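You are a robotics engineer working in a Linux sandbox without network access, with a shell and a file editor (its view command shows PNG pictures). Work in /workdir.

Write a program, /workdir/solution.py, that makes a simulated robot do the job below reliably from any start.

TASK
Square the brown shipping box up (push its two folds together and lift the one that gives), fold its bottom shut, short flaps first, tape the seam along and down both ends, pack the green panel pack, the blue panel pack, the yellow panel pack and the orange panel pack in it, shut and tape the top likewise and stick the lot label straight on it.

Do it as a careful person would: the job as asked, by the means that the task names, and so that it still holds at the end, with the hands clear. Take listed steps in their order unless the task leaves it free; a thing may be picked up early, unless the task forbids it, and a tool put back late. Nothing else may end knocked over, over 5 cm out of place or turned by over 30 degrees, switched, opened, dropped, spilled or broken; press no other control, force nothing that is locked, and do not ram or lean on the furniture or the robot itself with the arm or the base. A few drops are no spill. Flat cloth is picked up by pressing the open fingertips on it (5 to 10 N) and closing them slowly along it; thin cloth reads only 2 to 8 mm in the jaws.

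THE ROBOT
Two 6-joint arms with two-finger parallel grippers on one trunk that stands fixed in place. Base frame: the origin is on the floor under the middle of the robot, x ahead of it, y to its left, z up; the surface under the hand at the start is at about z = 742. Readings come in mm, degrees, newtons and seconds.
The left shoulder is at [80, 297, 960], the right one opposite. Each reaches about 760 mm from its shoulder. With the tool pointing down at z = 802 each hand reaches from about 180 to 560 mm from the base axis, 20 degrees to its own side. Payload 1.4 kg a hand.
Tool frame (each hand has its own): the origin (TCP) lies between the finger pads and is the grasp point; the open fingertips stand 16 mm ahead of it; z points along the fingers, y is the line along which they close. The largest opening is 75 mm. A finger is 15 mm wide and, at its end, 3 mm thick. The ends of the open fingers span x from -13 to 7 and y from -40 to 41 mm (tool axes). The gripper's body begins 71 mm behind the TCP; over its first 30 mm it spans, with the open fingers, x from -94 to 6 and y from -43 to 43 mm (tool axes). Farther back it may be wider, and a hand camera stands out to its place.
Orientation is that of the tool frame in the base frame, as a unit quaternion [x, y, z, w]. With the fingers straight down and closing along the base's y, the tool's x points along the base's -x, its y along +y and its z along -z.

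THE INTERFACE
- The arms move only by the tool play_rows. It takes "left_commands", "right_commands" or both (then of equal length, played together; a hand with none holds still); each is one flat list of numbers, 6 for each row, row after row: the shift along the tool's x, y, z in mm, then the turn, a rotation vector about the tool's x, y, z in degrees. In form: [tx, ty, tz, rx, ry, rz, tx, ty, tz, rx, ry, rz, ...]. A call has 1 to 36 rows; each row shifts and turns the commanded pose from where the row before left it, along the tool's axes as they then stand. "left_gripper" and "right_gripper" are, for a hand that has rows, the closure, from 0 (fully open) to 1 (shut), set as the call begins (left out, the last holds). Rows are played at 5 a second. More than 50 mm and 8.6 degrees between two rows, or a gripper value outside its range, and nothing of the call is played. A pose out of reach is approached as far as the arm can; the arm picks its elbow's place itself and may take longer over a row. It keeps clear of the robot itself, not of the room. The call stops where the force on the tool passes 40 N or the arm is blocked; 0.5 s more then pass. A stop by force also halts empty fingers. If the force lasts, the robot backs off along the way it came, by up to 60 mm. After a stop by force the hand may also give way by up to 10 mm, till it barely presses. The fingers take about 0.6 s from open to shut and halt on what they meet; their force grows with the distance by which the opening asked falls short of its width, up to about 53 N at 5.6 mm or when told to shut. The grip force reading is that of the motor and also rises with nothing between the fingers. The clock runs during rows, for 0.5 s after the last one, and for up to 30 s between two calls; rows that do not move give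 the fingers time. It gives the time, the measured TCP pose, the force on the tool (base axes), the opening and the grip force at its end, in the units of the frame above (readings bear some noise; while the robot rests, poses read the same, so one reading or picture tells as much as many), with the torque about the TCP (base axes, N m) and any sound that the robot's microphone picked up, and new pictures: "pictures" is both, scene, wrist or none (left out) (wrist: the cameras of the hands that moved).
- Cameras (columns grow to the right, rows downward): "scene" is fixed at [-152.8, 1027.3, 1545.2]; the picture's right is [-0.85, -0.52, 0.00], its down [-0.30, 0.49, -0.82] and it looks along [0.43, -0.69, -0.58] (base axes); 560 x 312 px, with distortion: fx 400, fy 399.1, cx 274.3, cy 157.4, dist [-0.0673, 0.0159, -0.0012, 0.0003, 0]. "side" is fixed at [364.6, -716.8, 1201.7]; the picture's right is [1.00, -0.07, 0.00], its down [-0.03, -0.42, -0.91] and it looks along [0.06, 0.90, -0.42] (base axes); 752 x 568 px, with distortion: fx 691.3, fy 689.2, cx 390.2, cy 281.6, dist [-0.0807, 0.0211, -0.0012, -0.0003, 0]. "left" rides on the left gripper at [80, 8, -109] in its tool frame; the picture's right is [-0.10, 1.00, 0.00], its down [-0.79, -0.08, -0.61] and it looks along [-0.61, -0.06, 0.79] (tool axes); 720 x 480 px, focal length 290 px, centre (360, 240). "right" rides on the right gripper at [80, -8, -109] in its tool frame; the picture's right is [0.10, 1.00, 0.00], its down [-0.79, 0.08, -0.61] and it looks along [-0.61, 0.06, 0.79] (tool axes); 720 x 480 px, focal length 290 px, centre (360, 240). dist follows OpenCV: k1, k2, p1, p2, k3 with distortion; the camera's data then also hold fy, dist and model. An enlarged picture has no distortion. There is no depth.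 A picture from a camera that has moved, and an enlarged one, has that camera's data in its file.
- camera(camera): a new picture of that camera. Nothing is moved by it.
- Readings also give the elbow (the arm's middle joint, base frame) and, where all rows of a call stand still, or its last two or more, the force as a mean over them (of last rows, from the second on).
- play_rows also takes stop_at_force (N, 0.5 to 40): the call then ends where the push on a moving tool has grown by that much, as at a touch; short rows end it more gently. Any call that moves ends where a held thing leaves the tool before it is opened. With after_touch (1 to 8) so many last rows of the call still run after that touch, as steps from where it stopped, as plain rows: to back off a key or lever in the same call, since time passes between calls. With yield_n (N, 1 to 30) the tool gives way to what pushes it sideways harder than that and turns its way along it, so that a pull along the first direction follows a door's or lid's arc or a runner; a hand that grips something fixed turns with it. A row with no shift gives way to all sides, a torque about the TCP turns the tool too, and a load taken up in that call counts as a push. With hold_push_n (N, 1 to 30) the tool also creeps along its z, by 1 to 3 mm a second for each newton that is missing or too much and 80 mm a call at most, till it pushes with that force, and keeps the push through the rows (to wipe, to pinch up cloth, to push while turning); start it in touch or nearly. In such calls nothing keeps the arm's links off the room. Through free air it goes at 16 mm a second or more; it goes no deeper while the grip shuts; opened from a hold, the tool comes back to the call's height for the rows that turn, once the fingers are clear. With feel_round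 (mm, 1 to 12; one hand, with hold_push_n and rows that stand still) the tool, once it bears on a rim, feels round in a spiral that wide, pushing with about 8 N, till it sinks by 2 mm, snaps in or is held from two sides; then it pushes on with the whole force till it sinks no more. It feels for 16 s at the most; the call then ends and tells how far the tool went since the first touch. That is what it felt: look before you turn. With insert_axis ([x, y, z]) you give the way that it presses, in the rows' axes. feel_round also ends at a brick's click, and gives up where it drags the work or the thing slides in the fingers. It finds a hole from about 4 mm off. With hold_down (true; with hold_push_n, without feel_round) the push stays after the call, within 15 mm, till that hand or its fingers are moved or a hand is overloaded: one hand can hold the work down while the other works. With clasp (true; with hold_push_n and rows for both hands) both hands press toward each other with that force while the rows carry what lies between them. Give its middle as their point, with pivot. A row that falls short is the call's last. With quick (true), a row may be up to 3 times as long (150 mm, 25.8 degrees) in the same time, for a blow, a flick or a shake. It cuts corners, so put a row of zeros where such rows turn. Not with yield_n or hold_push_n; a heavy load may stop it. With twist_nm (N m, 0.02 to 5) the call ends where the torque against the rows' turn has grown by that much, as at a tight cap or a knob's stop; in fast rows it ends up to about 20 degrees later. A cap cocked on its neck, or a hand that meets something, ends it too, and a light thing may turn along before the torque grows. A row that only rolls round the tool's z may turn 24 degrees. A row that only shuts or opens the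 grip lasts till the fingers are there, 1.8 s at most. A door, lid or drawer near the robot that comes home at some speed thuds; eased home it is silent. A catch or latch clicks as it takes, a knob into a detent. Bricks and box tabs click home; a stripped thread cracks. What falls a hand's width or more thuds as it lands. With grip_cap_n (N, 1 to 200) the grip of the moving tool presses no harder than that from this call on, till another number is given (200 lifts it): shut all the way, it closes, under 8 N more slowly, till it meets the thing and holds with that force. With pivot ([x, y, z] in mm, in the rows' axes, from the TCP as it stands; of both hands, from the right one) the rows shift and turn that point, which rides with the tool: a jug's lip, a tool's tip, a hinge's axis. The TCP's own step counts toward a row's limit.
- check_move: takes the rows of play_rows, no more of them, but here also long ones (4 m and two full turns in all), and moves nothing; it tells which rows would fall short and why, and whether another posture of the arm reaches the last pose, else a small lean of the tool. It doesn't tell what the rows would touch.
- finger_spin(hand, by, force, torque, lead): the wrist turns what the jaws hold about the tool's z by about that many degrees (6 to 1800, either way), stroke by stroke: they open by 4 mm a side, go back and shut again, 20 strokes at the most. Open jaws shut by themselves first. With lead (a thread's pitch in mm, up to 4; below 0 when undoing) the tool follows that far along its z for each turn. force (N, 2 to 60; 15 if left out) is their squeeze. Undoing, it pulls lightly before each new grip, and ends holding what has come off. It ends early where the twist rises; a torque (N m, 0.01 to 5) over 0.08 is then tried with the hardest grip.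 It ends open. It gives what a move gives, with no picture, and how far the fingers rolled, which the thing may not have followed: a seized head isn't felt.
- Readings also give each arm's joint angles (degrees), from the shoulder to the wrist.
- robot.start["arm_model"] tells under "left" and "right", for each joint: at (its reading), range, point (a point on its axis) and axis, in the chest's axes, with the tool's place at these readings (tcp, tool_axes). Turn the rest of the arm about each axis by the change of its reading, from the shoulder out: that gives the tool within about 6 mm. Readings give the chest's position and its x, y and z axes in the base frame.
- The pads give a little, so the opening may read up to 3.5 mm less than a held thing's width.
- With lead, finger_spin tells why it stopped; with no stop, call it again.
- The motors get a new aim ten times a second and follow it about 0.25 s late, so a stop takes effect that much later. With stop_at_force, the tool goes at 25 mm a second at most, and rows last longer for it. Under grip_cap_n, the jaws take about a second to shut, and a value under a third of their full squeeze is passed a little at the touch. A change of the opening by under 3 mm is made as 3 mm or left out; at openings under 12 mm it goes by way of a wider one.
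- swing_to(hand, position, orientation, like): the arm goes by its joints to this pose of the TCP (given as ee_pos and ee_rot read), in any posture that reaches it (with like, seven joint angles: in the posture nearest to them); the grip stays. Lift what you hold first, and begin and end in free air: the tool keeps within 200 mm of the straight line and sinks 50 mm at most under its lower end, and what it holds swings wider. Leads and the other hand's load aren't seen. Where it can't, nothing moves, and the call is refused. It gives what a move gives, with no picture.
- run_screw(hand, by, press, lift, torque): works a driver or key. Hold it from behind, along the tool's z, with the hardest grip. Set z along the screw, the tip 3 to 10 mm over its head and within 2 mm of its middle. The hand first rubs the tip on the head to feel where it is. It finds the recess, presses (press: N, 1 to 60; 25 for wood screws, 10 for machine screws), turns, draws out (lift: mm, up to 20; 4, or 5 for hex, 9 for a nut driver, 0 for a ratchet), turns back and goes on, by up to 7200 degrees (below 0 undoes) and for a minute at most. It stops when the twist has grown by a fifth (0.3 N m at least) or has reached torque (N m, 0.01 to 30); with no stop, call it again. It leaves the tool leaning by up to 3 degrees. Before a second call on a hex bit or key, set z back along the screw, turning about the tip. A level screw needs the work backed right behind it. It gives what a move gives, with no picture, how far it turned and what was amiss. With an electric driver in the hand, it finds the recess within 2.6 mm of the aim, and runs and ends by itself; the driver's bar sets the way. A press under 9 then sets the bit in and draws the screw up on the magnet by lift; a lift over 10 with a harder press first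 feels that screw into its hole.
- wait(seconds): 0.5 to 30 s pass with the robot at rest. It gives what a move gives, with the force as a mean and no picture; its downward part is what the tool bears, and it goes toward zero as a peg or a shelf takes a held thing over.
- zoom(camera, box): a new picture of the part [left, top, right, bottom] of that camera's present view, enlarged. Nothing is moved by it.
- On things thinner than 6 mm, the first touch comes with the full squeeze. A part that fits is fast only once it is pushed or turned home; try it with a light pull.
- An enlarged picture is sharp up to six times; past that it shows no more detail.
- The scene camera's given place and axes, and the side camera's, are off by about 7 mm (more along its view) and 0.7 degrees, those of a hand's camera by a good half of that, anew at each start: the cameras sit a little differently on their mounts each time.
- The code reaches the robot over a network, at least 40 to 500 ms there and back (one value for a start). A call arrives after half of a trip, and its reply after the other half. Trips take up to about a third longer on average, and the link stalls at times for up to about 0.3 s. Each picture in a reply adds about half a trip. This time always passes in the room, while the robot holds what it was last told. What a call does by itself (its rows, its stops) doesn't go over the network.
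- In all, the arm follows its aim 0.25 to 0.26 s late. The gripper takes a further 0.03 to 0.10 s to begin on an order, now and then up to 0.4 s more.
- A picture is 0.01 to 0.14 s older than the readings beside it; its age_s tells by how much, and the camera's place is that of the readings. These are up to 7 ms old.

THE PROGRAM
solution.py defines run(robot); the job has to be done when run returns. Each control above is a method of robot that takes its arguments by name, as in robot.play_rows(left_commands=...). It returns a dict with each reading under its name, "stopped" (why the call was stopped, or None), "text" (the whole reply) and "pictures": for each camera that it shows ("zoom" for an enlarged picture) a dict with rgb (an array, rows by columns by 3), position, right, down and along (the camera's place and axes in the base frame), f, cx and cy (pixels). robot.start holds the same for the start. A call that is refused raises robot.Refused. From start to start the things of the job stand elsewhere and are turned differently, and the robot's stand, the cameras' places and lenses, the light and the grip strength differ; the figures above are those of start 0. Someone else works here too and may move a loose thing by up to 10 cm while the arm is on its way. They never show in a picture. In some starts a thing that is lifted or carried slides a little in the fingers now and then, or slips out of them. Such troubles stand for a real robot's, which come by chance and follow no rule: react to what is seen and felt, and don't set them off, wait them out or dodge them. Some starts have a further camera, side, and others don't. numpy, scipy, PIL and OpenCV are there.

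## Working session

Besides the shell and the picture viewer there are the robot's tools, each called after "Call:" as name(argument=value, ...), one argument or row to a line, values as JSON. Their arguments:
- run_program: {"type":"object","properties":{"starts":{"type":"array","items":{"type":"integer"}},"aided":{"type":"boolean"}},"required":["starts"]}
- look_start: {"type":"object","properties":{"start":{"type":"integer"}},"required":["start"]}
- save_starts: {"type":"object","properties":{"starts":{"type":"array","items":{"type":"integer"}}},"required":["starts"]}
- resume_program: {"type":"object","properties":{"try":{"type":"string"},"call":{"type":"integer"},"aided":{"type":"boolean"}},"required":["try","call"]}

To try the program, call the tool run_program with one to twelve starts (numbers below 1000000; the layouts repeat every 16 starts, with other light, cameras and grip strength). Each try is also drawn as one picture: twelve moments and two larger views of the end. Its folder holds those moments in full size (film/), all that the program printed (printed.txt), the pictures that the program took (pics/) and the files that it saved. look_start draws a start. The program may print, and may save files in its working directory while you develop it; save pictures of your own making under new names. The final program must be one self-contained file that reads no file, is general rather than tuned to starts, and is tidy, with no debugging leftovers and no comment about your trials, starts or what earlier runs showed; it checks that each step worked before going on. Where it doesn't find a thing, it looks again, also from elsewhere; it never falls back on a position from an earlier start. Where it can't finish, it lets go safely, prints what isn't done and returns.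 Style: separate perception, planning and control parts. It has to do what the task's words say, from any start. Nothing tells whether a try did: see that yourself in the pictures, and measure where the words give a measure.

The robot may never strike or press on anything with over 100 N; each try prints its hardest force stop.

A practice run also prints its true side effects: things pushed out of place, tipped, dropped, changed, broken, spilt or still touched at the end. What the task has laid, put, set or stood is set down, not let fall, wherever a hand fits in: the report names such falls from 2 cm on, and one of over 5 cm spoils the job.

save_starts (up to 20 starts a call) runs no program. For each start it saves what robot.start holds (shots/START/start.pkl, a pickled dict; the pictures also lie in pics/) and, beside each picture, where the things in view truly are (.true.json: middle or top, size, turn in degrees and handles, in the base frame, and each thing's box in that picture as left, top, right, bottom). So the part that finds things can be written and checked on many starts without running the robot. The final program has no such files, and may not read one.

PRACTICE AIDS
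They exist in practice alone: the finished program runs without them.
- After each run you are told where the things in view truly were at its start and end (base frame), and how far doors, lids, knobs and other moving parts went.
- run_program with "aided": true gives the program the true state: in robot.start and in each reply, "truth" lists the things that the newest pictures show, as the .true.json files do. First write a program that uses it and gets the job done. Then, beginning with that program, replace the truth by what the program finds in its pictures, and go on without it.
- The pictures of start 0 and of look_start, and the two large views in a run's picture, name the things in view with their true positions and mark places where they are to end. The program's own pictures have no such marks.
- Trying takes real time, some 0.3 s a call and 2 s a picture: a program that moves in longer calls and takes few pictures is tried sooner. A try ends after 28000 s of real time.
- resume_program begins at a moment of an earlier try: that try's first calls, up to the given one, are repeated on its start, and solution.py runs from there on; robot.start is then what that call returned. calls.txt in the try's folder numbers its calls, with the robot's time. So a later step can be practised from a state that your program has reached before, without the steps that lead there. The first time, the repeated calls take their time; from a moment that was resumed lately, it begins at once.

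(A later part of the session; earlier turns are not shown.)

View /workdir/view/m.png

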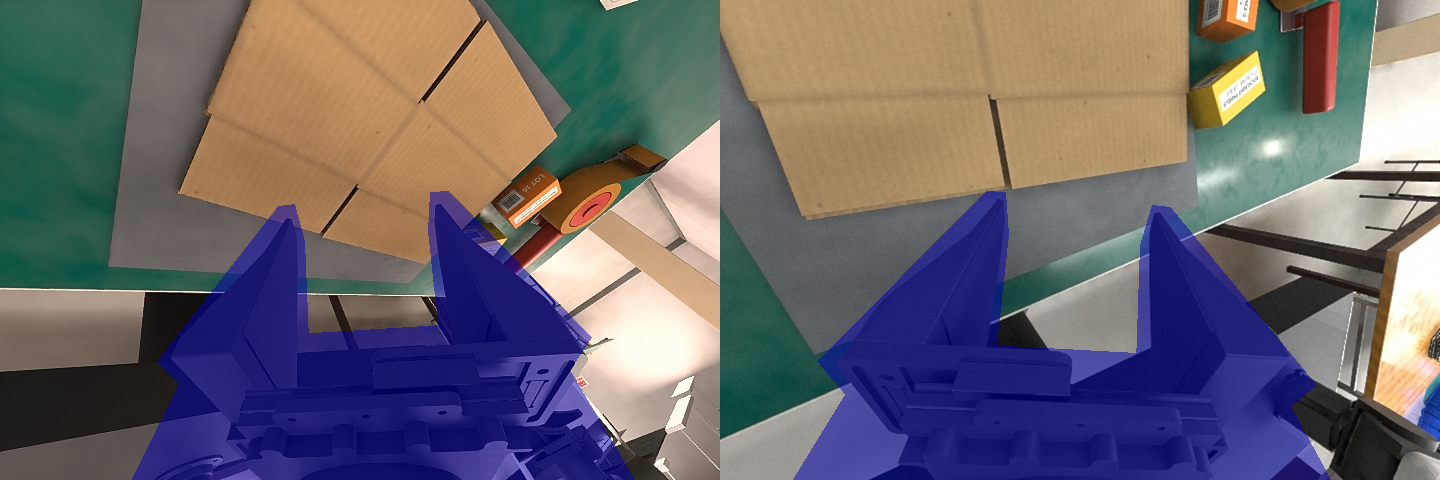

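```bash
cd /workdir && ls -la . src dev tools runs && cat build.py && cat src/10_geometry.py src/20_arm.py
```

```text
.:
total 60
drwxr-xr-x 10 agent agent 4096 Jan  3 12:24 .
drwxr-xr-x 22 root  root  4096 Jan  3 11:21 ..
-rwxr-xr-x  1 agent agent  933 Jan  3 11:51 build.py
drwxr-xr-x  2 agent agent 4096 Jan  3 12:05 dev
drwxr-xr-x  2 agent agent 4096 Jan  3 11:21 pics
drwxr-xr-x  9 agent agent 4096 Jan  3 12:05 runs
drwxr-xr-x 38 agent agent 4096 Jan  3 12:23 shots
-rw-r--r--  1 agent agent 9327 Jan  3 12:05 solution.py
drwxr-xr-x  2 agent agent 4096 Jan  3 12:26 src
drwxr-xr-x  3 agent agent 4096 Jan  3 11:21 start0
drwxr-xr-x  2 agent agent 4096 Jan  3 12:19 tools
drwxr-xr-x  2 agent agent 4096 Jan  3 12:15 view

dev:
total 32
drwxr-xr-x  2 agent agent 4096 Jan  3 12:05 .
drwxr-xr-x 10 agent agent 4096 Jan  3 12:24 ..
-rw-r--r--  1 agent agent 1193 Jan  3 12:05 cal1.py
-rw-r--r--  1 agent agent  565 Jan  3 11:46 e1.py
-rw-r--r--  1 agent agent 1992 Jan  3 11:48 e2.py
-rw-r--r--  1 agent agent  672 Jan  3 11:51 e3.py
-rw-r--r--  1 agent agent 8122 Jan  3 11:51 lib0.py

runs:
total 36
drwxr-xr-x  9 agent agent 4096 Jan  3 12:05 .
drwxr-xr-x 10 agent agent 4096 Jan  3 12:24 ..
drwxr-xr-x  4 agent agent 4096 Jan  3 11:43 002_start0
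drwxr-xr-x  4 agent agent 4096 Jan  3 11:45 003_start0
drwxr-xr-x  4 agent agent 4096 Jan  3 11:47 004_start0
drwxr-xr-x  4 agent agent 4096 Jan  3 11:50 005_start0
drwxr-xr-x  4 agent agent 4096 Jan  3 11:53 006_start0
drwxr-xr-x  4 agent agent 4096 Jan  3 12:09 007_start0
drwxr-xr-x  4 agent agent 4096 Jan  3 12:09 007_start5

src:
total 36
drwxr-xr-x  2 agent agent 4096 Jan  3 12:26 .
drwxr-xr-x 10 agent agent 4096 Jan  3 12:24 ..
-rw-r--r--  1 agent agent 2798 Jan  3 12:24 10_geometry.py
-rw-r--r--  1 agent agent 4792 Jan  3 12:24 20_arm.py
-rw-r--r--  1 agent agent 2375 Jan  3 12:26 30_view.py
-rw-r--r--  1 agent agent 9949 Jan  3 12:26 40_calibration.py

tools:
total 44
drwxr-xr-x  2 agent agent 4096 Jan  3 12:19 .
drwxr-xr-x 10 agent agent 4096 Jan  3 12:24 ..
-rw-r--r--  1 agent agent 3647 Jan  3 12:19 anchor.py
-rw-r--r--  1 agent agent 2381 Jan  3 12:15 fitkin.py
-rw-r--r--  1 agent agent 2377 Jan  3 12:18 fitkin2.py
-rw-r--r--  1 agent agent 1070 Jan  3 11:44 kin.py
-rwxr-xr-x  1 agent agent  291 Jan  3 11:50 last.sh
-rw-r--r--  1 agent agent  670 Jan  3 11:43 montage.py
-rw-r--r--  1 agent agent 1638 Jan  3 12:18 ortho.py
-rw-r--r--  1 agent agent 4889 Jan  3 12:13 sfm.py
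#!/usr/bin/env python3
# build.py [RUNNO:CALL] files...   -> solution.py, with the commanded poses of that moment embedded
import sys,glob,pickle,numpy as np,os
a=sys.argv[1:]; head='RESUME=None\n'
if ':' in a[0]:
    run,call=a.pop(0).split(':'); d=glob.glob(f'/workdir/runs/{int(run):03d}_*')[0]
    log=pickle.load(open(d+'/log.pkl','rb')); call=int(call)
    n0=log[0].get('n',0); truth=dict(log[0].get('alltruth',{})); e=None
    for k,x in enumerate(log):
        n=x.get('n',k)
        if 'n' not in x and k==len(log)-1: n=k+1
        if n>call: break
        e=x
        for t in x.get('truth') or []: truth[t['name'].replace('brown shipping ','')]=t
    head='import pickle\nRESUME=pickle.loads(%r)\n'%pickle.dumps(dict(n=call,cmd=e['cmd'],truth=truth,last=e['read'],mem=e.get('mem',{})))
    print('resume',os.path.basename(d),call,e['what'])
open('/workdir/solution.py','w').write(head+''.join(open(f).read() for f in a))
import itertools
import re

import cv2
import numpy as np
from scipy.spatial.transform import Rotation

# ======================================================================================
# Geometry (mm and degrees, base frame)
# ======================================================================================

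EX, EY, EZ = np.eye(3)
HANDS = ('left', 'right')
SIDE = {'left': 1, 'right': -1}
TABLE_Z = 740.0
MAT_Z = 742.0


class Failure(Exception):
    """A step cannot be completed."""


def vec(*values):
    return np.array(values, float)


def unit(v):
    v = np.asarray(v, float)
    return v / np.linalg.norm(v)


def cosd(a):
    return np.cos(np.radians(a))


def sind(a):
    return np.sin(np.radians(a))


def wrap(angle, period=360.0):
    return (angle + period / 2) % period - period / 2


def heading(v):
    return float(np.degrees(np.arctan2(v[1], v[0])))


def level(angle):
    """Horizontal unit vector with this heading."""
    return vec(cosd(angle), sind(angle), 0)


def skew(v):
    """Cross-product matrix of one vector or of many."""
    v = np.asarray(v, float)
    m = np.zeros(v.shape + (3,))
    m[..., 0, 1], m[..., 0, 2], m[..., 1, 2] = -v[..., 2], v[..., 1], -v[..., 0]
    return m - np.swapaxes(m, -1, -2)


def from_rotvec(v):
    return cv2.Rodrigues(np.radians(np.asarray(v, float)))[0]


def to_rotvec(R):
    return np.degrees(cv2.Rodrigues(np.ascontiguousarray(R))[0].ravel())


def turn(axis, angle):
    return from_rotvec(unit(axis) * angle)


def axes(z, x):
    """Rotation with this z axis and an x axis as near to x as can be."""
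    z = unit(z)
    x = unit(np.asarray(x, float) - z * (z @ x))
    return np.column_stack([x, np.cross(z, x), z])


DOWN = axes(-EZ, -EX)


class Pose:
    """A rigid frame; `a @ b` composes frames or maps points."""

    def __init__(self, p=(0, 0, 0), R=np.eye(3)):
        self.p, self.R = np.array(p, float), np.array(R, float)

    def __matmul__(self, other):
        if isinstance(other, Pose):
            return Pose(self.p + self.R @ other.p, self.R @ other.R)
        return np.asarray(other, float) @ self.R.T + self.p

    def inv(self):
        return Pose(-self.R.T @ self.p, self.R.T)

    def moved(self, shift):
        return Pose(self.p + shift, self.R)

    def turned(self, axis, angle, about):
        R = turn(axis, angle)
        return Pose(about + R @ (self.p - about), R @ self.R)

    def blend(self, other, part):
        return Pose(self.p + (other.p - self.p) * part, self.R @ from_rotvec(to_rotvec(self.R.T @ other.R) * part))

    def gap(self, other):
        """Distance and angle to another frame."""
        return np.linalg.norm(other.p - self.p), np.linalg.norm(to_rotvec(self.R.T @ other.R))


def flat_pose(centre, yaw):
    return Pose(centre, turn(EZ, yaw))


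# ======================================================================================
# Arm kinematics
# ======================================================================================

JOINT_RANGE = np.array([[-148, 173], [-88, 118], [2, 175], [-88, 88], [2, 178], [-118, 118]], float)
JOINT_FLEX = vec(0, .05, .03, .4, .6, .2)       # degrees per N m
JOINT_PLAY = vec(0, 0, 0, .1, .1, .06)          # degrees, taken up by gravity
UPPER_ARM, FOREARM, WRIST_LINK, HAND_LENGTH, HAND_OFFSET = 264.0, np.hypot(60, 245), 74.1, 166.25, 44.0
CAMERA_MOUNT = {
    'left': Pose((81.2, 9.15, -110.05), axes((-.6092, -.059, .7908), (-.0967, .9953, 0))),
    'right': Pose((80.1, -7.85, -109.2), axes((-.6091, .0602, .7908), (.098, .9952, 0)))}


class Arm:
    """One arm: its nominal kinematics, and how far the real one departs from its readings."""

    def __init__(self, hand):
        self.hand, s = hand, SIDE[hand]
        self.side = s
        self.points = np.array([[60, 300 * s, 919.1], [80, 300 * s, 960], [80, 300 * s, 1224], [20, 300 * s, 1469],
                                [-19.5, 300 * s, 1543.1], [20, 264.8 * s, 1543.1]])
        self.axes = np.array([[0, 0, -s], [0, 1, 0], [0, 1, 0], [0, 1, 0], [-s, 0, 0], [0, 1, 0]], float)
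        self.zero_tool = Pose((64, 133.8 * s, 1543.1), axes((0, -s, 0), EX))
        self.errors = np.zeros(15)      # joint offsets (6), base shift (3), camera shift (3), camera turn (3)

    def chain(self, q):
        """Nominal tool pose, and a point on and the direction of each joint's axis."""
        R, t, points, directions = np.eye(3), np.zeros(3), [], []
        for point, axis, angle in zip(self.points, self.axes, q):
            points.append(R @ point + t)
            directions.append(R @ axis)
            R = R @ from_rotvec(axis * angle)
            t = points[-1] - R @ point
        return Pose(t, R) @ self.zero_tool, np.array(points), np.array(directions)

    def forward(self, q):
        return self.chain(q)[0]

    def inverse(self, pose):
        """Nominal joint angles (elbow up) and the arm's spare length; below 0 is out of reach."""
        s = self.side
        wrist = pose.p - HAND_OFFSET * pose.R[:, 0] - HAND_LENGTH * pose.R[:, 2] - vec(60, 300 * s, 960)
        azimuth = heading(wrist)
        x, _, z = (turn(EZ, -azimuth) @ pose.R).T
        pitch = np.degrees(np.arctan2(z[0], z[2]))
        pitch += 360 * (pitch < -70)
        out = np.hypot(wrist[0], wrist[1]) - 20 - WRIST_LINK * sind(pitch)
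        up = wrist[2] - WRIST_LINK * cosd(pitch)
        span = np.hypot(out, up)
        bend = np.arccos(np.clip((span ** 2 - UPPER_ARM ** 2 - FOREARM ** 2) / (2 * UPPER_ARM * FOREARM), -1, 1))
        shoulder = np.degrees(np.arctan2(out, up) - np.arctan2(FOREARM * np.sin(bend), UPPER_ARM + FOREARM * np.cos(bend)))
        elbow = np.degrees(bend + np.arctan2(60, 245))
        x0 = vec(cosd(pitch), 0, -sind(pitch))
        q = vec(-s * azimuth, shoulder, elbow, pitch - shoulder - elbow, np.degrees(np.arccos(np.clip(-s * z[1], -1, 1))),
                -s * np.degrees(np.arctan2(np.cross(x0, x) @ z, x0 @ x)))
        return q, UPPER_ARM + FOREARM - span

    def bend(self, q):
        """True minus read joint angles: offsets, and flex and play under the arm's own weight."""
        tool, points, directions = self.chain(q)
        wrist = tool @ (-HAND_OFFSET, 0, -HAND_LENGTH)
        centres = np.array([points[0], (points[1] + points[2]) / 2, (points[2] + points[3]) / 2, (points[3] + wrist) / 2,
                            wrist, tool @ (-36, 0, -91)])
        weights = vec(0, 12.2, 8.3, 4.5, 3.4, 4.9)
        lever = np.cumsum((weights[:, None] * centres)[::-1], 0)[::-1] - np.cumsum(weights[::-1])[::-1, None] * points
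        torque = (lever[:, 0] * directions[:, 1] - lever[:, 1] * directions[:, 0]) / 1000
        return self.errors[:6] + JOINT_FLEX * torque + JOINT_PLAY * np.tanh(torque / .03)

    def correction(self, q):
        """The motion that takes anything read on the hand at these angles to its true place."""
        return self.forward(q + self.bend(q)).moved(self.errors[6:9]) @ self.forward(q).inv()

    def mount(self):
        nominal = CAMERA_MOUNT[self.hand]
        return Pose(nominal.p + self.errors[9:12], from_rotvec(self.errors[12:15]) @ nominal.R)

    def angles_for(self, pose):
        """Readings at which the tool truly has this pose, and their margin to the limits."""
        q, spare = self.inverse(pose.moved(-self.errors[6:9]))
        q = q - self.bend(q)
        return q, min((q - JOINT_RANGE[:, 0]).min(), (JOINT_RANGE[:, 1] - q).min(), spare / 2)

    def command_for(self, pose):
        """The pose to ask for so that the tool truly comes to this one."""
        return self.correction(self.angles_for(pose)[0]).inv() @ pose
```

```bash
cd /workdir && cat src/30_view.py src/40_calibration.py && cat dev/lib0.py && cat dev/e2.py
```

```text
# ======================================================================================
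# Perception: pictures
# ======================================================================================


class View:
    """A hand camera's picture, placed where that camera truly was."""

    def __init__(self, picture, arm, q, opening):
        self.rgb, self.arm, self.q, self.opening = picture['rgb'], arm, q, opening
        self.f, self.centre = picture['f'], vec(picture['cx'], picture['cy']) - .5
        self.read = Pose(picture['position'], axes(picture['along'], picture['right']))
        self.place()

    def place(self):
        """Applies the arm's present calibration."""
        self.tool = self.arm.correction(self.q) @ self.read @ CAMERA_MOUNT[self.arm.hand].inv()
        self.pose = self.tool @ self.arm.mount()

    def project(self, points):
        """Pixels and depths of points."""
        d = (np.asarray(points, float) - self.pose.p) @ self.pose.R
        return self.centre + self.f * d[..., :2] / np.maximum(d[..., 2:], 1), d[..., 2]

    def rays(self, pixels):
        xy = (np.asarray(pixels, float) - self.centre) / self.f
        d = np.concatenate([xy, np.ones_like(xy[..., :1])], -1) @ self.pose.R.T
        return d / np.linalg.norm(d, axis=-1, keepdims=True)

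    def on_level(self, pixels, z):
        """Where the pixels' rays meet the level z."""
        d = self.rays(pixels)
        return self.pose.p + d * (z - self.pose.p[2]) / np.minimum(d[..., 2:], -1e-3)

    def clear(self):
        """Mask of the pixels that the hand's own gripper does not cover."""
        mask = np.ones(self.rgb.shape[:2], np.uint8)
        half = self.opening / 2
        parts = [[(x, s * (half + y), z) for x, y, z in
                  ((11, -2, 19), (11, 7, 19), (-14, -2, 19), (-14, 7, 19), (-94, -2, -66), (9, -2, -66), (9, 26, -66), (-94, 26, -66))]
                 for s in (-1, 1)]
        parts.append([(x, y, z) for x in (-96, 10) for y in (-52, 52) for z in (-60, -125)])
        for part in parts:
            pixels = self.project(self.tool @ np.array(part))[0]
            cv2.fillConvexPoly(mask, cv2.convexHull(np.clip(pixels, -9000, 9000).astype(np.int32)), 0)
        return mask

    def sample(self, image, pixels, interpolation=cv2.INTER_LINEAR):
        return cv2.remap(image, pixels.astype(np.float32), None, interpolation)


# ======================================================================================
# Perception: calibrating the arms from their own pictures
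# ======================================================================================

CALIBRATION_POSTURES = [[-24, 32, 86, 80, 64, 7], [18, 1, 120, 24, 81, -17], [-8, 27, 93, 83, 33, -80],
                        [-1, 23, 91, 74, 48, -100], [33, 2, 81, 84, 105, -105], [20, 4, 149, -50, 70, -72],
                        [48, -8, 136, 19, 137, 35], [-8, 4, 146, -31, 32, 90], [16, -2, 77, 51, 75, 94],
                        [-13, 28, 103, 62, 34, 67]]
ERROR_SPREAD = np.r_[[.5] * 3, [3] * 3, 15, 8, 6, [2.5] * 3, [.3] * 3]
VIEW_SLACK = np.r_[[.6] * 3, [.1] * 3]
FINGERTIP_MARKS = np.array([[6.5, -39.3, 15.5], [6.5, 39.3, 15.5]])
TIP_SPREAD = 70


def find_features(view):
    grey = cv2.cvtColor(view.rgb, cv2.COLOR_RGB2GRAY)
    keys, codes = cv2.SIFT_create(1500, contrastThreshold=.015).detectAndCompute(grey, view.clear() * 255)
    if codes is None:
        return np.zeros((0, 2)), np.zeros((0, 128), np.float32)
    return np.array([k.pt for k in keys]) - .25, np.sqrt(codes / codes.sum(1, keepdims=True))


def match_features(a, b, found_a, found_b, gate, ratio):
    """Index pairs of features that look alike and lie within `gate` radians of their epipolar planes."""
    normals = np.cross(b.pose.p - a.pose.p, a.rays(found_a[0]))
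    normals /= np.linalg.norm(normals, axis=1, keepdims=True)
    likeness = found_a[1] @ found_b[1].T
    likeness[np.abs(normals @ b.rays(found_b[0]).T) > gate] = 0
    best = likeness.argmax(1)
    two = np.sqrt(np.maximum(2 - 2 * np.partition(likeness, -2, axis=1)[:, -2:], 0))
    first = np.nonzero((two[:, 1] < np.minimum(ratio * two[:, 0], .55)) & (likeness.argmax(0)[best] == np.arange(len(best))))[0]
    second = best[first]
    if len(first) < 12:
        return []
    kept = cv2.findEssentialMat((found_a[0][first] - a.centre) / a.f, (found_b[0][second] - b.centre) / b.f,
                                np.eye(3), cv2.RANSAC, .999, 1.2 / a.f)[1]
    if kept is None or kept.sum() < 12:
        return []
    return list(zip(first[kept[:, 0] > 0], second[kept[:, 0] > 0]))


def build_tracks(views, found, gate, ratio):
    """Scene points, and their sightings as (view index, point index, pixel) arrays."""
    parent = {}

    def root(node):
        while parent.setdefault(node, node) != node:
            node = parent[node]
        return node

    for i, j in itertools.combinations(range(len(views)), 2):
        if min(len(found[i][0]), len(found[j][0])) > 12:
            for m, n in match_features(views[i], views[j], found[i], found[j], gate, ratio):
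                parent[root((i, m))] = root((j, n))
    groups = {}
    for node in list(parent):
        groups.setdefault(root(node), []).append(node)
    points, sightings = [], []
    for group in groups.values():
        if len(group) < 3 or len({i for i, _ in group}) < .8 * len(group):
            continue
        rays = np.array([views[i].rays(found[i][0][m]) for i, m in group])
        origins = np.array([views[i].pose.p for i, _ in group])
        across = np.eye(3) - rays[:, :, None] * rays[:, None, :]
        if np.linalg.eigvalsh(across.sum(0))[0] < .006 * len(group):
            continue
        point = np.linalg.solve(across.sum(0), np.einsum('nij,nj->i', across, origins))
        if ((point - origins) * rays).sum(1).min() > 80:
            sightings += [(i, len(points), *found[i][0][m]) for i, m in group]
            points.append(point)
    if len(points) < 40:
        raise Failure('the hand cameras see too little to calibrate the arms')
    sightings = np.array(sightings)
    return np.array(points), sightings[:, 0].astype(int), sightings[:, 1].astype(int), sightings[:, 2:]


def find_fingertips(views):
    """Pixels of the two open fingertips: they alone stay dark in all of one camera's views."""
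    bright = np.percentile([v.rgb[170:270, 250:470].max(2) for v in views], 85, axis=0).astype(np.float32)
    bright = cv2.resize(bright, None, fx=4, fy=4)
    dark = bright < (np.percentile(bright, 5) + np.median(bright)) / 2
    labels = cv2.connectedComponents(cv2.morphologyEx(dark.astype(np.uint8), cv2.MORPH_OPEN, np.ones((5, 5))))[1]
    tips = []
    for column in (274, 456):
        label = labels[-20, (column - 250) * 4]
        rows, columns = np.nonzero(labels == label)
        top = rows < rows.min() + 12
        if label == 0 or not 8 < top.sum() / 16 < 30:
            return None
        tips.append([250 + (columns[top].mean() + .5) / 4 - .5, 170 + rows.min() / 4 - .5])
    return np.array(tips)


def error_sensitivity(arm, q, camera=True):
    """How the camera (or the tool) shifts and turns with each of the arm's errors."""
    tool, points, directions = arm.chain(q + arm.bend(q))
    at = (tool @ arm.mount()).p if camera else tool.p
    J = np.zeros((6, 15))
    J[:3, :6], J[3:, :6] = np.radians(np.cross(directions, at - points)).T, directions.T
    J[:3, 6:9] = np.eye(3)
    if camera:
        J[:3, 9:12] = J[3:, 12:15] = tool.R
    return J


def arm_evidence(arm, view, tips):
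    """Weighted residuals and Jacobian of what is known about one arm's errors apart from the scene."""
    residuals, rows = [arm.errors / ERROR_SPREAD], [np.diag(1 / ERROR_SPREAD)]
    usual = Pose((380, 150 * arm.side, 800), DOWN)
    q = arm.inverse(usual)[0]
    residuals.append(((arm.correction(q) @ usual).p - usual.p) / 5)
    rows.append(error_sensitivity(arm, q, camera=False)[:3] / 5)
    if tips is not None:
        mount = arm.mount()
        for mark, pixel in zip(FINGERTIP_MARKS, tips):
            x, y, z = mount.inv() @ mark
            slope = view.f / z * np.array([[1, 0, -x / z], [0, 1, -y / z]]) @ mount.R.T
            residuals.append((view.centre + view.f * vec(x, y) / z - pixel) / TIP_SPREAD)
            rows.append(np.hstack([np.zeros((2, 9)), -slope, np.radians(slope @ skew(mark - mount.p))]) / TIP_SPREAD)
    return np.concatenate(residuals), np.vstack(rows)


def adjust_bundle(arms, views, tips, tracks, scales):
    """Fits the arms' errors and the scene points to the sightings; returns the points and pixel errors."""
    points, view_of, point_of, pixels = tracks
    size, slack = 30 + 6 * len(views), np.zeros((len(views), 6))
    for scale in scales:
        link = np.zeros((6 * len(views), size))
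        for i, view in enumerate(views):
            view.place()
            view.pose = Pose(view.pose.p + slack[i, :3], from_rotvec(slack[i, 3:]) @ view.pose.R)
            start = 15 * HANDS.index(view.arm.hand)
            link[6 * i:6 * i + 6, start:start + 15] = error_sensitivity(view.arm, view.q)
        link[:, 30:] = np.eye(6 * len(views))
        R = np.array([v.pose.R for v in views])[view_of]
        d = points[point_of] - np.array([v.pose.p for v in views])[view_of]
        local = np.einsum('nji,nj->ni', R, d)
        depth = np.maximum(local[:, 2:], 20)
        miss = views[0].centre + views[0].f * local[:, :2] / depth - pixels
        error = np.linalg.norm(miss, axis=1)
        weight = 2 / np.sqrt(1 + (error / scale) ** 2)
        by_point = np.concatenate([np.tile(np.eye(2), (len(d), 1, 1)), -(local[:, :2] / depth)[:, :, None]], 2)
        by_point = (views[0].f * weight / depth[:, 0])[:, None, None] * by_point @ R.transpose(0, 2, 1)
        by_view = np.concatenate([-by_point, np.radians(by_point @ skew(d))], 2)
        miss = (miss * weight[:, None])[:, :, None]
        Hp, gp = np.tile(1e-4 * np.eye(3), (len(points), 1, 1)), np.zeros((len(points), 3, 1))
        Hv, gv = np.zeros((len(views), 6, 6)), np.zeros((len(views), 6, 1))
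        mixed = np.zeros((len(points), len(views), 6, 3))
        for total, index, left, right in ((Hp, point_of, by_point, by_point), (gp, point_of, by_point, miss),
                                          (Hv, view_of, by_view, by_view), (gv, view_of, by_view, miss),
                                          (mixed, (point_of, view_of), by_view, by_point)):
            np.add.at(total, index, left.transpose(0, 2, 1) @ right)
        mixed = mixed.reshape(len(points), -1, 3)
        Hp_inverse = np.linalg.inv(Hp)
        reduced = mixed @ Hp_inverse
        H = -np.tensordot(reduced, mixed, ([0, 2], [0, 2]))
        for i in range(len(views)):
            H[6 * i:6 * i + 6, 6 * i:6 * i + 6] += Hv[i]
        H, g = link.T @ H @ link, link.T @ (gv.ravel() - (reduced @ gp).sum(0).ravel())
        firmness = np.tile(VIEW_SLACK ** -2, len(views))
        H[30:, 30:] += np.diag(firmness)
        g[30:] += firmness * slack.ravel()
        for k, hand in enumerate(HANDS):
            residual, J = arm_evidence(arms[hand], views[0], tips[hand])
            H[15 * k:15 * k + 15, 15 * k:15 * k + 15] += J.T @ J
            g[15 * k:15 * k + 15] += J.T @ residual
        step = -np.linalg.solve(H, g)
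        points = points - (Hp_inverse @ (gp + mixed.transpose(0, 2, 1) @ (link @ step)[:, None]))[:, :, 0]
        for k, hand in enumerate(HANDS):
            arms[hand].errors += step[15 * k:15 * k + 15]
        slack += step[30:].reshape(-1, 6)
    return points, error


def calibrate_arms(arms, views):
    """Finds both arms' errors from pictures of the still scene; returns its points and whether the fit is sound."""
    found = [find_features(v) for v in views]
    tips = {h: find_fingertips([v for v in views if v.arm.hand == h]) for h in HANDS}
    adjust_bundle(arms, views, tips, build_tracks(views, found, .25, .75), (30, 20, 10, 5, 3, 2, 1.5, 1, 1))
    tracks = build_tracks(views, found, .012, .85)
    points, error = adjust_bundle(arms, views, tips, tracks, (3, 2, 1, .7, .5, .5, .5, .5))
    good = error < 1.5
    per_view = np.bincount(tracks[1], good, len(views))
    for view in views:
        view.place()
    sound = all(sum(n > 25 for n, v in zip(per_view, views) if v.arm.hand == h) >= 7 for h in HANDS)
    return points[np.bincount(tracks[2], good) >= 3], sound


import numpy as np, pickle, time, re
from scipy.spatial.transform import Rotation as Rot
np.set_printoptions(precision=1,suppress=True,linewidth=200)
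V=lambda *a: np.array(a,float)
EX,EY,EZ=np.eye(3)
def unit(v):
    v=np.asarray(v,float); return v/np.linalg.norm(v)
def rot(axis,deg): return Rot.from_rotvec(unit(axis)*np.radians(deg)).as_matrix()
def orient(z,x):
    z=unit(z); x=np.asarray(x,float); x=unit(x-z*(x@z)); return np.column_stack([x,np.cross(z,x),z])
DOWN=orient(-EZ,-EX)
def rvec(R): return np.degrees(Rot.from_matrix(R).as_rotvec())
def rmat(v): return Rot.from_rotvec(np.radians(v)).as_matrix()
LIM=np.array([[-148,173],[-88,118],[2,175],[-88,88],[2,178],[-118,118]],float)
def chain(hand):
    s=1 if hand=='left' else -1
    P=np.array([[60,300*s,919.1],[80,300*s,960],[80,300*s,1224],[20,300*s,1469],[-19.5,300*s,1543.1],[20,264.8*s,1543.1]])
    A=np.array([[0,0,-s],[0,1,0],[0,1,0],[0,1,0],[-s,0,0],[0,1,0]],float)
    return P,A,V(64,133.8*s,1543.1),np.array([[1,0,0],[0,0,s],[0,-s,0]],float).T
def fk(hand,q,full=False):
    P,A,p,R=chain(hand); T=np.eye(3); t=np.zeros(3); pts=[];axs=[]
    for j in range(6):
        pts.append(T@P[j]+t); axs.append(T@A[j])
        Rj=rot(A[j],q[j]); t=T@(P[j]-Rj@P[j])+t; T=T@Rj
    return (T@p+t,T@R,np.array(pts),np.array(axs)) if full else (T@p+t,T@R)
def ik(hand,p,R):
    s=1 if hand=='left' else -1
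    W=p-44*R[:,0]-166.25*R[:,2]-V(60,300*s,960)
    az=np.arctan2(W[1],W[0]); Rz=rot(EZ,-np.degrees(az)); z=Rz@R[:,2]; x=Rz@R[:,0]
    q5=np.degrees(np.arccos(np.clip(-s*z[1],-1,1)))
    ph=np.arctan2(z[0],z[2])%(2*np.pi)
    if ph>1.6*np.pi: ph-=2*np.pi
    r=np.hypot(W[0],W[1])-20-74.1*np.sin(ph); h=W[2]-74.1*np.cos(ph)
    l1,l2=264.,np.hypot(60,245); d=np.hypot(r,h)
    c=(d*d-l1*l1-l2*l2)/(2*l1*l2); over=max(0,d-l1-l2)
    e=np.arccos(np.clip(c,-1,1))
    q2=np.arctan2(r,h)-np.arctan2(l2*np.sin(e),l1+l2*np.cos(e)); q3=e+np.arctan2(60,245)
    q=np.array([-s*np.degrees(az),np.degrees(q2),np.degrees(q3),np.degrees(ph-q2-q3),q5,0])
    x0=V(np.cos(ph),0,-np.sin(ph)); 
    q[5]=-s*np.degrees(np.arctan2(np.cross(x0,x)@z,x0@x))
    m=min((q-LIM[:,0]).min(),(LIM[:,1]-q).min(),(l1+l2-d)/2)
    return q,m
class Bot:
    def __init__(s,robot,cmd=None):
        s.r=robot; s.last=robot.start; s.n=0; s.log=[]; s.truth={}
        s.mem={}; s.cams={}
        if RESUME: s.cmd=RESUME['cmd']; s.n=RESUME['n']; s.truth=RESUME['truth']; s.last=RESUME['last']; s.mem=RESUME['mem']
        else: s.cmd={h:s.meas(h) for h in('left','right')}
        s.note(robot.start,'start'); s.log[0]['alltruth']=dict(s.truth)
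    def note(s,r,what):
        if 'left_ee_pos' in r: s.last=r
        for t in r.get('truth') or []: s.truth[t['name'].replace('brown shipping ','')]=t
        e={k:v for k,v in r.items() if k not in('text',)}
        s.cams.update(r.get('pictures') or {}); e['n']=s.n; e['mem']=dict(s.mem); e['what']=what; e['cmd']=dict(s.cmd); e['read']={k:v for k,v in s.last.items() if k not in('pictures','text','truth')}
        s.log.append(e)
    def save(s): pickle.dump(s.log,open('log.pkl','wb'))
    def meas(s,h): return np.array(s.last[h+'_ee_pos']),Rot.from_quat(s.last[h+'_ee_rot']).as_matrix()
    def q(s,h): return np.array(s.last[h+'_joint angles'])[[0,1,3,4,5,6]]
    def call(s,name,**kw):
        r=getattr(s.r,name)(**kw); s.n+=1; return r
    def swing(s,h,p,R):
        q,m=ik(h,p,R)
        if m<0: print('swing unreachable',h,p,q)
        r=s.call('swing_to',hand=h,position=[float(a) for a in p],orientation=[float(a) for a in Rot.from_matrix(R).as_quat()],like=[float(a) for a in np.insert(q,2,0)])
        s.cmd[h]=(np.array(p,float),R); s.note(r,'swing'); return r
    def play(s,left=None,right=None,lg=None,rg=None,**kw):
        """left,right: equal-length lists of poses"""
        paths={h:p for h,p in(('left',left),('right',right)) if p is not None}
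        n=max(len(p) for p in paths.values())
        for h in paths:
            paths[h]=list(paths[h])+[paths[h][-1]]*(n-len(paths[h]))
            ms=[ik(h,*w) for w in paths[h]]; k=int(np.argmin([m for q,m in ms]))
            if ms[k][1]<0: print('  UNREACH',h,k,n,paths[h][k][0],ms[k][0])
        pics=kw.pop('pictures',None)
        for a in range(0,n,36):
            args=dict(kw)
            if pics and a+36>=n: args['pictures']=pics
            for h,g in(('left',lg),('right',rg)):
                if h not in paths: continue
                p,R=s.cmd[h]; rows=[]
                for p2,R2 in paths[h][a:a+36]:
                    rows+=list(R.T@(p2-p))+list(rvec(R.T@R2)); p,R=p2,R2
                args[h+'_commands']=[float(x) for x in rows]
                if g is not None: args[h+'_gripper']=g
            r=s.call('play_rows',**args)
            if r['stopped']:
                print('  STOP',s.n,r['stopped'][:100]); s.last=r
                for h in paths:
                    pts=[s.cmd[h]]+paths[h][a:a+36]; pm=s.meas(h)[0]
                    m=re.search(r'row (\d+)',r['stopped']); k=int(m.group(1)) if m else len(pts)-1
                    best=None
                    for i in range(max(1,k-3),min(k,len(pts)-1)+1):
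                        for f in np.linspace(0,1,21):
                            w=mix(pts[i-1],pts[i],f); d=np.linalg.norm(w[0]-pm)
                            if best is None or d<=best[0]: best=(d,w)
                    s.cmd[h]=best[1]
                s.note(r,'play'); return r
            for h in paths: s.cmd[h]=paths[h][a:a+36][-1]
            s.note(r,'play')
        return r
    def go(s,left=None,right=None,step=30,turn=7,**kw):
        """left,right: list of waypoints (p,R), same count; interpolated together"""
        ws={h:([w] if isinstance(w,tuple) else w) for h,w in(('left',left),('right',right)) if w is not None}
        cur=dict(s.cmd); out={h:[] for h in ws}
        for i in range(max(len(w) for w in ws.values())):
            nxt={h:w[min(i,len(w)-1)] for h,w in ws.items()}
            nxt={h:(np.array(w[0],float),cur[h][1] if w[1] is None else w[1]) for h,w in nxt.items()}
            n=max(1,*[int(np.ceil(max(np.linalg.norm(nxt[h][0]-cur[h][0])/step,np.linalg.norm(rvec(cur[h][1].T@nxt[h][1]))/turn))) for h in ws])
            for h in ws: out[h]+=[mix(cur[h],nxt[h],(k+1)/n) for k in range(n)]; cur[h]=nxt[h]
        return s.play(out.get('left'),out.get('right'),**kw)
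    def mv(s,h,w,g=None,**kw):
        return s.go(**{h:w,h[0]+'g':g},**kw)
    def by(s,h,d,**kw): return s.mv(h,(s.cmd[h][0]+np.array(d,float),None),**kw)
    def grip(s,h,g,n=3,**kw): return s.play(**{h:[s.cmd[h]]*n,h[0]+'g':g},**kw)
    def cam(s,c):
        r=s.call('camera',camera=c); s.note(r,'cam'); return r['pictures'][c]
    def zoom(s,c,box):
        r=s.call('zoom',camera=c,box=[int(b) for b in box]); s.note(r,'zoom '+c); return r['pictures']['zoom']
    def zoom_at(s,c,p,half):
        cam=s.cams[c] if c in s.cams else s.cam(c)
        u,v,z=project(cam,p); w=cam['f']*half/z; H,W=cam['rgb'].shape[:2]; h=w*H/W
        return s.zoom(c,[max(0,u-w),max(0,v-h),min(W,u+w),min(H,v+h)])
    def show(s,tag='',hands=('left','right')):
        o=f'[{s.n}] t={s.last["time"]} {tag}'
        for h in hands:
            p,R=s.meas(h); o+=f' | {h[0]} {p} lag{s.cmd[h][0]-p} F{np.array(s.last[h+"_force"])} w{s.last[h+"_width"]}'
        print(o)
    def angles(s):
        print('    ',{k.replace('box ','').replace(' flap','').replace('bottom','B').replace('top','T'):round(t['now']) for k,t in s.truth.items() if 'now' in t}, [s.truth['box'][k] for k in('centre','yaw','tilt')])
def project(cam,p):
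    d=np.asarray(p,float)-cam['position']; z=d@cam['along']
    return cam['cx']+cam['f']*(d@cam['right'])/z,cam['cy']+cam['f']*(d@cam['down'])/z,z
def mix(a,b,f): return a[0]+(b[0]-a[0])*f, a[1]@rmat(rvec(a[1].T@b[1])*f)
def tip(p,R,off=(0,0,16)): return (np.asarray(p,float)-R@np.array(off,float),R)
def boxframe(b):
    t=b.truth['box']; a=np.radians(t['yaw']); O=V(t['centre'][0],t['centre'][1],742)
    return O,V(np.cos(a),np.sin(a),0),V(-np.sin(a),np.cos(a),0)
def cs(a): return np.cos(np.radians(a)),np.sin(np.radians(a))
def run(robot):
    b=Bot(robot)
    try: main(b)
    finally: b.save()
def boxframe(b):
    t=b.truth['box']; a=np.radians(t['yaw']); O=V(t['centre'][0],t['centre'][1],742)
    return O,V(np.cos(a),np.sin(a),0),V(-np.sin(a),np.cos(a),0)
def run(robot):
    b=Bot(robot)
    O,u,v=boxframe(b)
    b.swing('right',V(500,-380,880),rot(EZ,90)@DOWN)
    b.mv('right',(V(560,-290,850),rot(EZ,90)@DOWN),pictures='wrist')
    b.zoom_at('right',V(590,-345,790),40) if 0 else None
    c=b.log[-1]['pictures']['right']; uu,vv,z=project(c,V(590,-345,790)); b.zoom('right',[uu-105,max(0,vv-70),uu+105,max(0,vv-70)+140])
    b.mv('right',(V(480,-330,880),rot(EZ,-90)@DOWN))
    b.mv('right',(V(560,-350,860),rot(EZ,-100)@DOWN),pictures='wrist')
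    c=b.log[-1]['pictures']['right']; uu,vv,z=project(c,V(590,-345,780)); b.zoom('right',[uu-105,max(0,vv-70),uu+105,max(0,vv-70)+140])
    b.mv('right',(V(480,-330,880),DOWN))
    Rr=orient(-EZ*np.cos(np.radians(25))-u*np.sin(np.radians(25)),-v)
    Rl=orient(-EZ*np.cos(np.radians(40))+u*np.sin(np.radians(40)),-v)
    b.swing('left',*tip(O-u*125+EZ*100,Rl))
    b.swing('right',*tip(O+u*275+EZ*100,Rr))
    b.go(tip(O-u*125+EZ*25,Rl),tip(O+u*275+EZ*25,Rr),lg=1,rg=1); b.show('above')
    b.mv('left',tip(O-u*125-EZ*15,Rl),step=5,stop_at_force=4); b.show()
    b.mv('right',tip(O+u*275-EZ*15,Rr),step=5,stop_at_force=4); b.show()
    zl=b.cmd['left'][0][2]+16*Rl[2,2]-742; zr=b.cmd['right'][0][2]+16*Rr[2,2]-742; print(zl,zr)
    b.zoom_at('side',O+u*260,80)
    b.go(tip(O-u*110+EZ*(zl-5),Rl),tip(O+u*245+EZ*(zr+1),Rr),step=4,pictures='both'); b.show('pinch'); b.angles()
    b.zoom_at('side',O+u*260,80)
    H=O+u*110+EZ*3
    def arc(a,r=135): return tip(H+r*(u*np.cos(np.radians(a))+EZ*np.sin(np.radians(a))),Rr)
    a0=0
    for a in (10,25,45,70,90):
        b.play(right=[arc(x) for x in np.arange(a0+2.5,a+.1,2.5)],pictures='scene'); b.cam('side'); b.show(a); b.angles(); a0=a
    b.by('right',u*60,step=6); b.cam('side'); b.show('release'); b.angles()
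    b.call('wait',seconds=5); b.cam('side'); b.angles()
    b.save()
```

View /workdir/start0/pics/000_side.png

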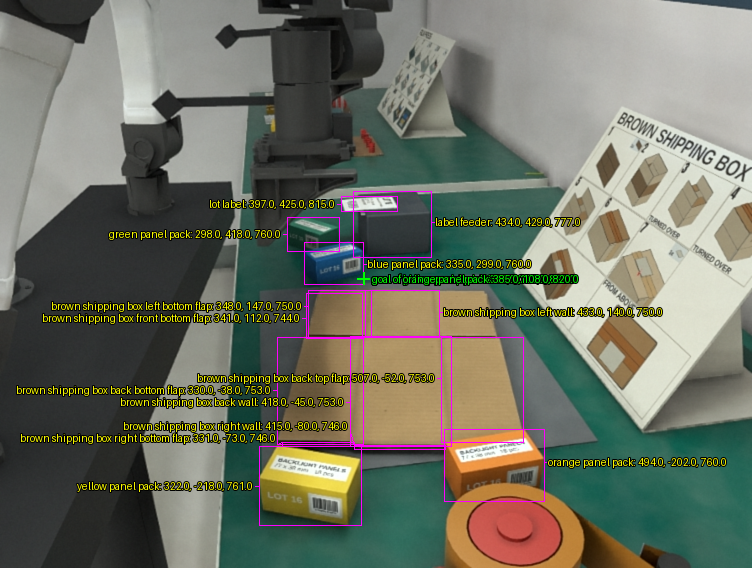

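```bash
cd /workdir && cat shots/0/*side*.true.json | python3 -c "
import json,sys
d=json.load(sys.stdin)
for t in (d if isinstance(d,list) else d.get('things',d)): print(t)
"; ls shots/0; cat tools/last.sh tools/montage.py
```

```text
pics
start.pkl
#!/bin/bash
# last.sh pattern cols width [first] [count] : montage of the newest run's pictures
d=${RUN:-$(ls -d /workdir/runs/*/ | tail -1)}
python3 /workdir/tools/montage.py /workdir/view/m.png $2 $3 $(ls $d/pics/*.png | grep -v '/000_' | grep -E "$1" | tail -n +${4:-1} | head -${5:-24})
import sys
from PIL import Image, ImageDraw
def montage(files,out,cols=2,w=None,labels=True):
    ims=[Image.open(f).convert('RGB') for f in files]
    if w: ims=[i.resize((w,int(i.height*w/i.width)),Image.LANCZOS) for i in ims]
    W=max(i.width for i in ims);H=max(i.height for i in ims)
    rows=(len(ims)+cols-1)//cols
    M=Image.new('RGB',(W*cols,H*rows))
    d=ImageDraw.Draw(M)
    for k,i in enumerate(ims):
        M.paste(i,(W*(k%cols),H*(k//cols)))
        if labels: d.text((W*(k%cols)+3,H*(k//cols)+3),files[k][-28:],fill=(255,255,0))
    M.save(out)
if __name__=='__main__':
    montage(sys.argv[4:],sys.argv[1],int(sys.argv[2]),int(sys.argv[3]) or None)cat: 'shots/0/*side*.true.json': No such file or directory
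Traceback (most recent call last):
  File "<string>", line 3, in <module>
    d=json.load(sys.stdin)
json.decoder.JSONDecodeError: Expecting value: line 1 column 1 (char 0)
```

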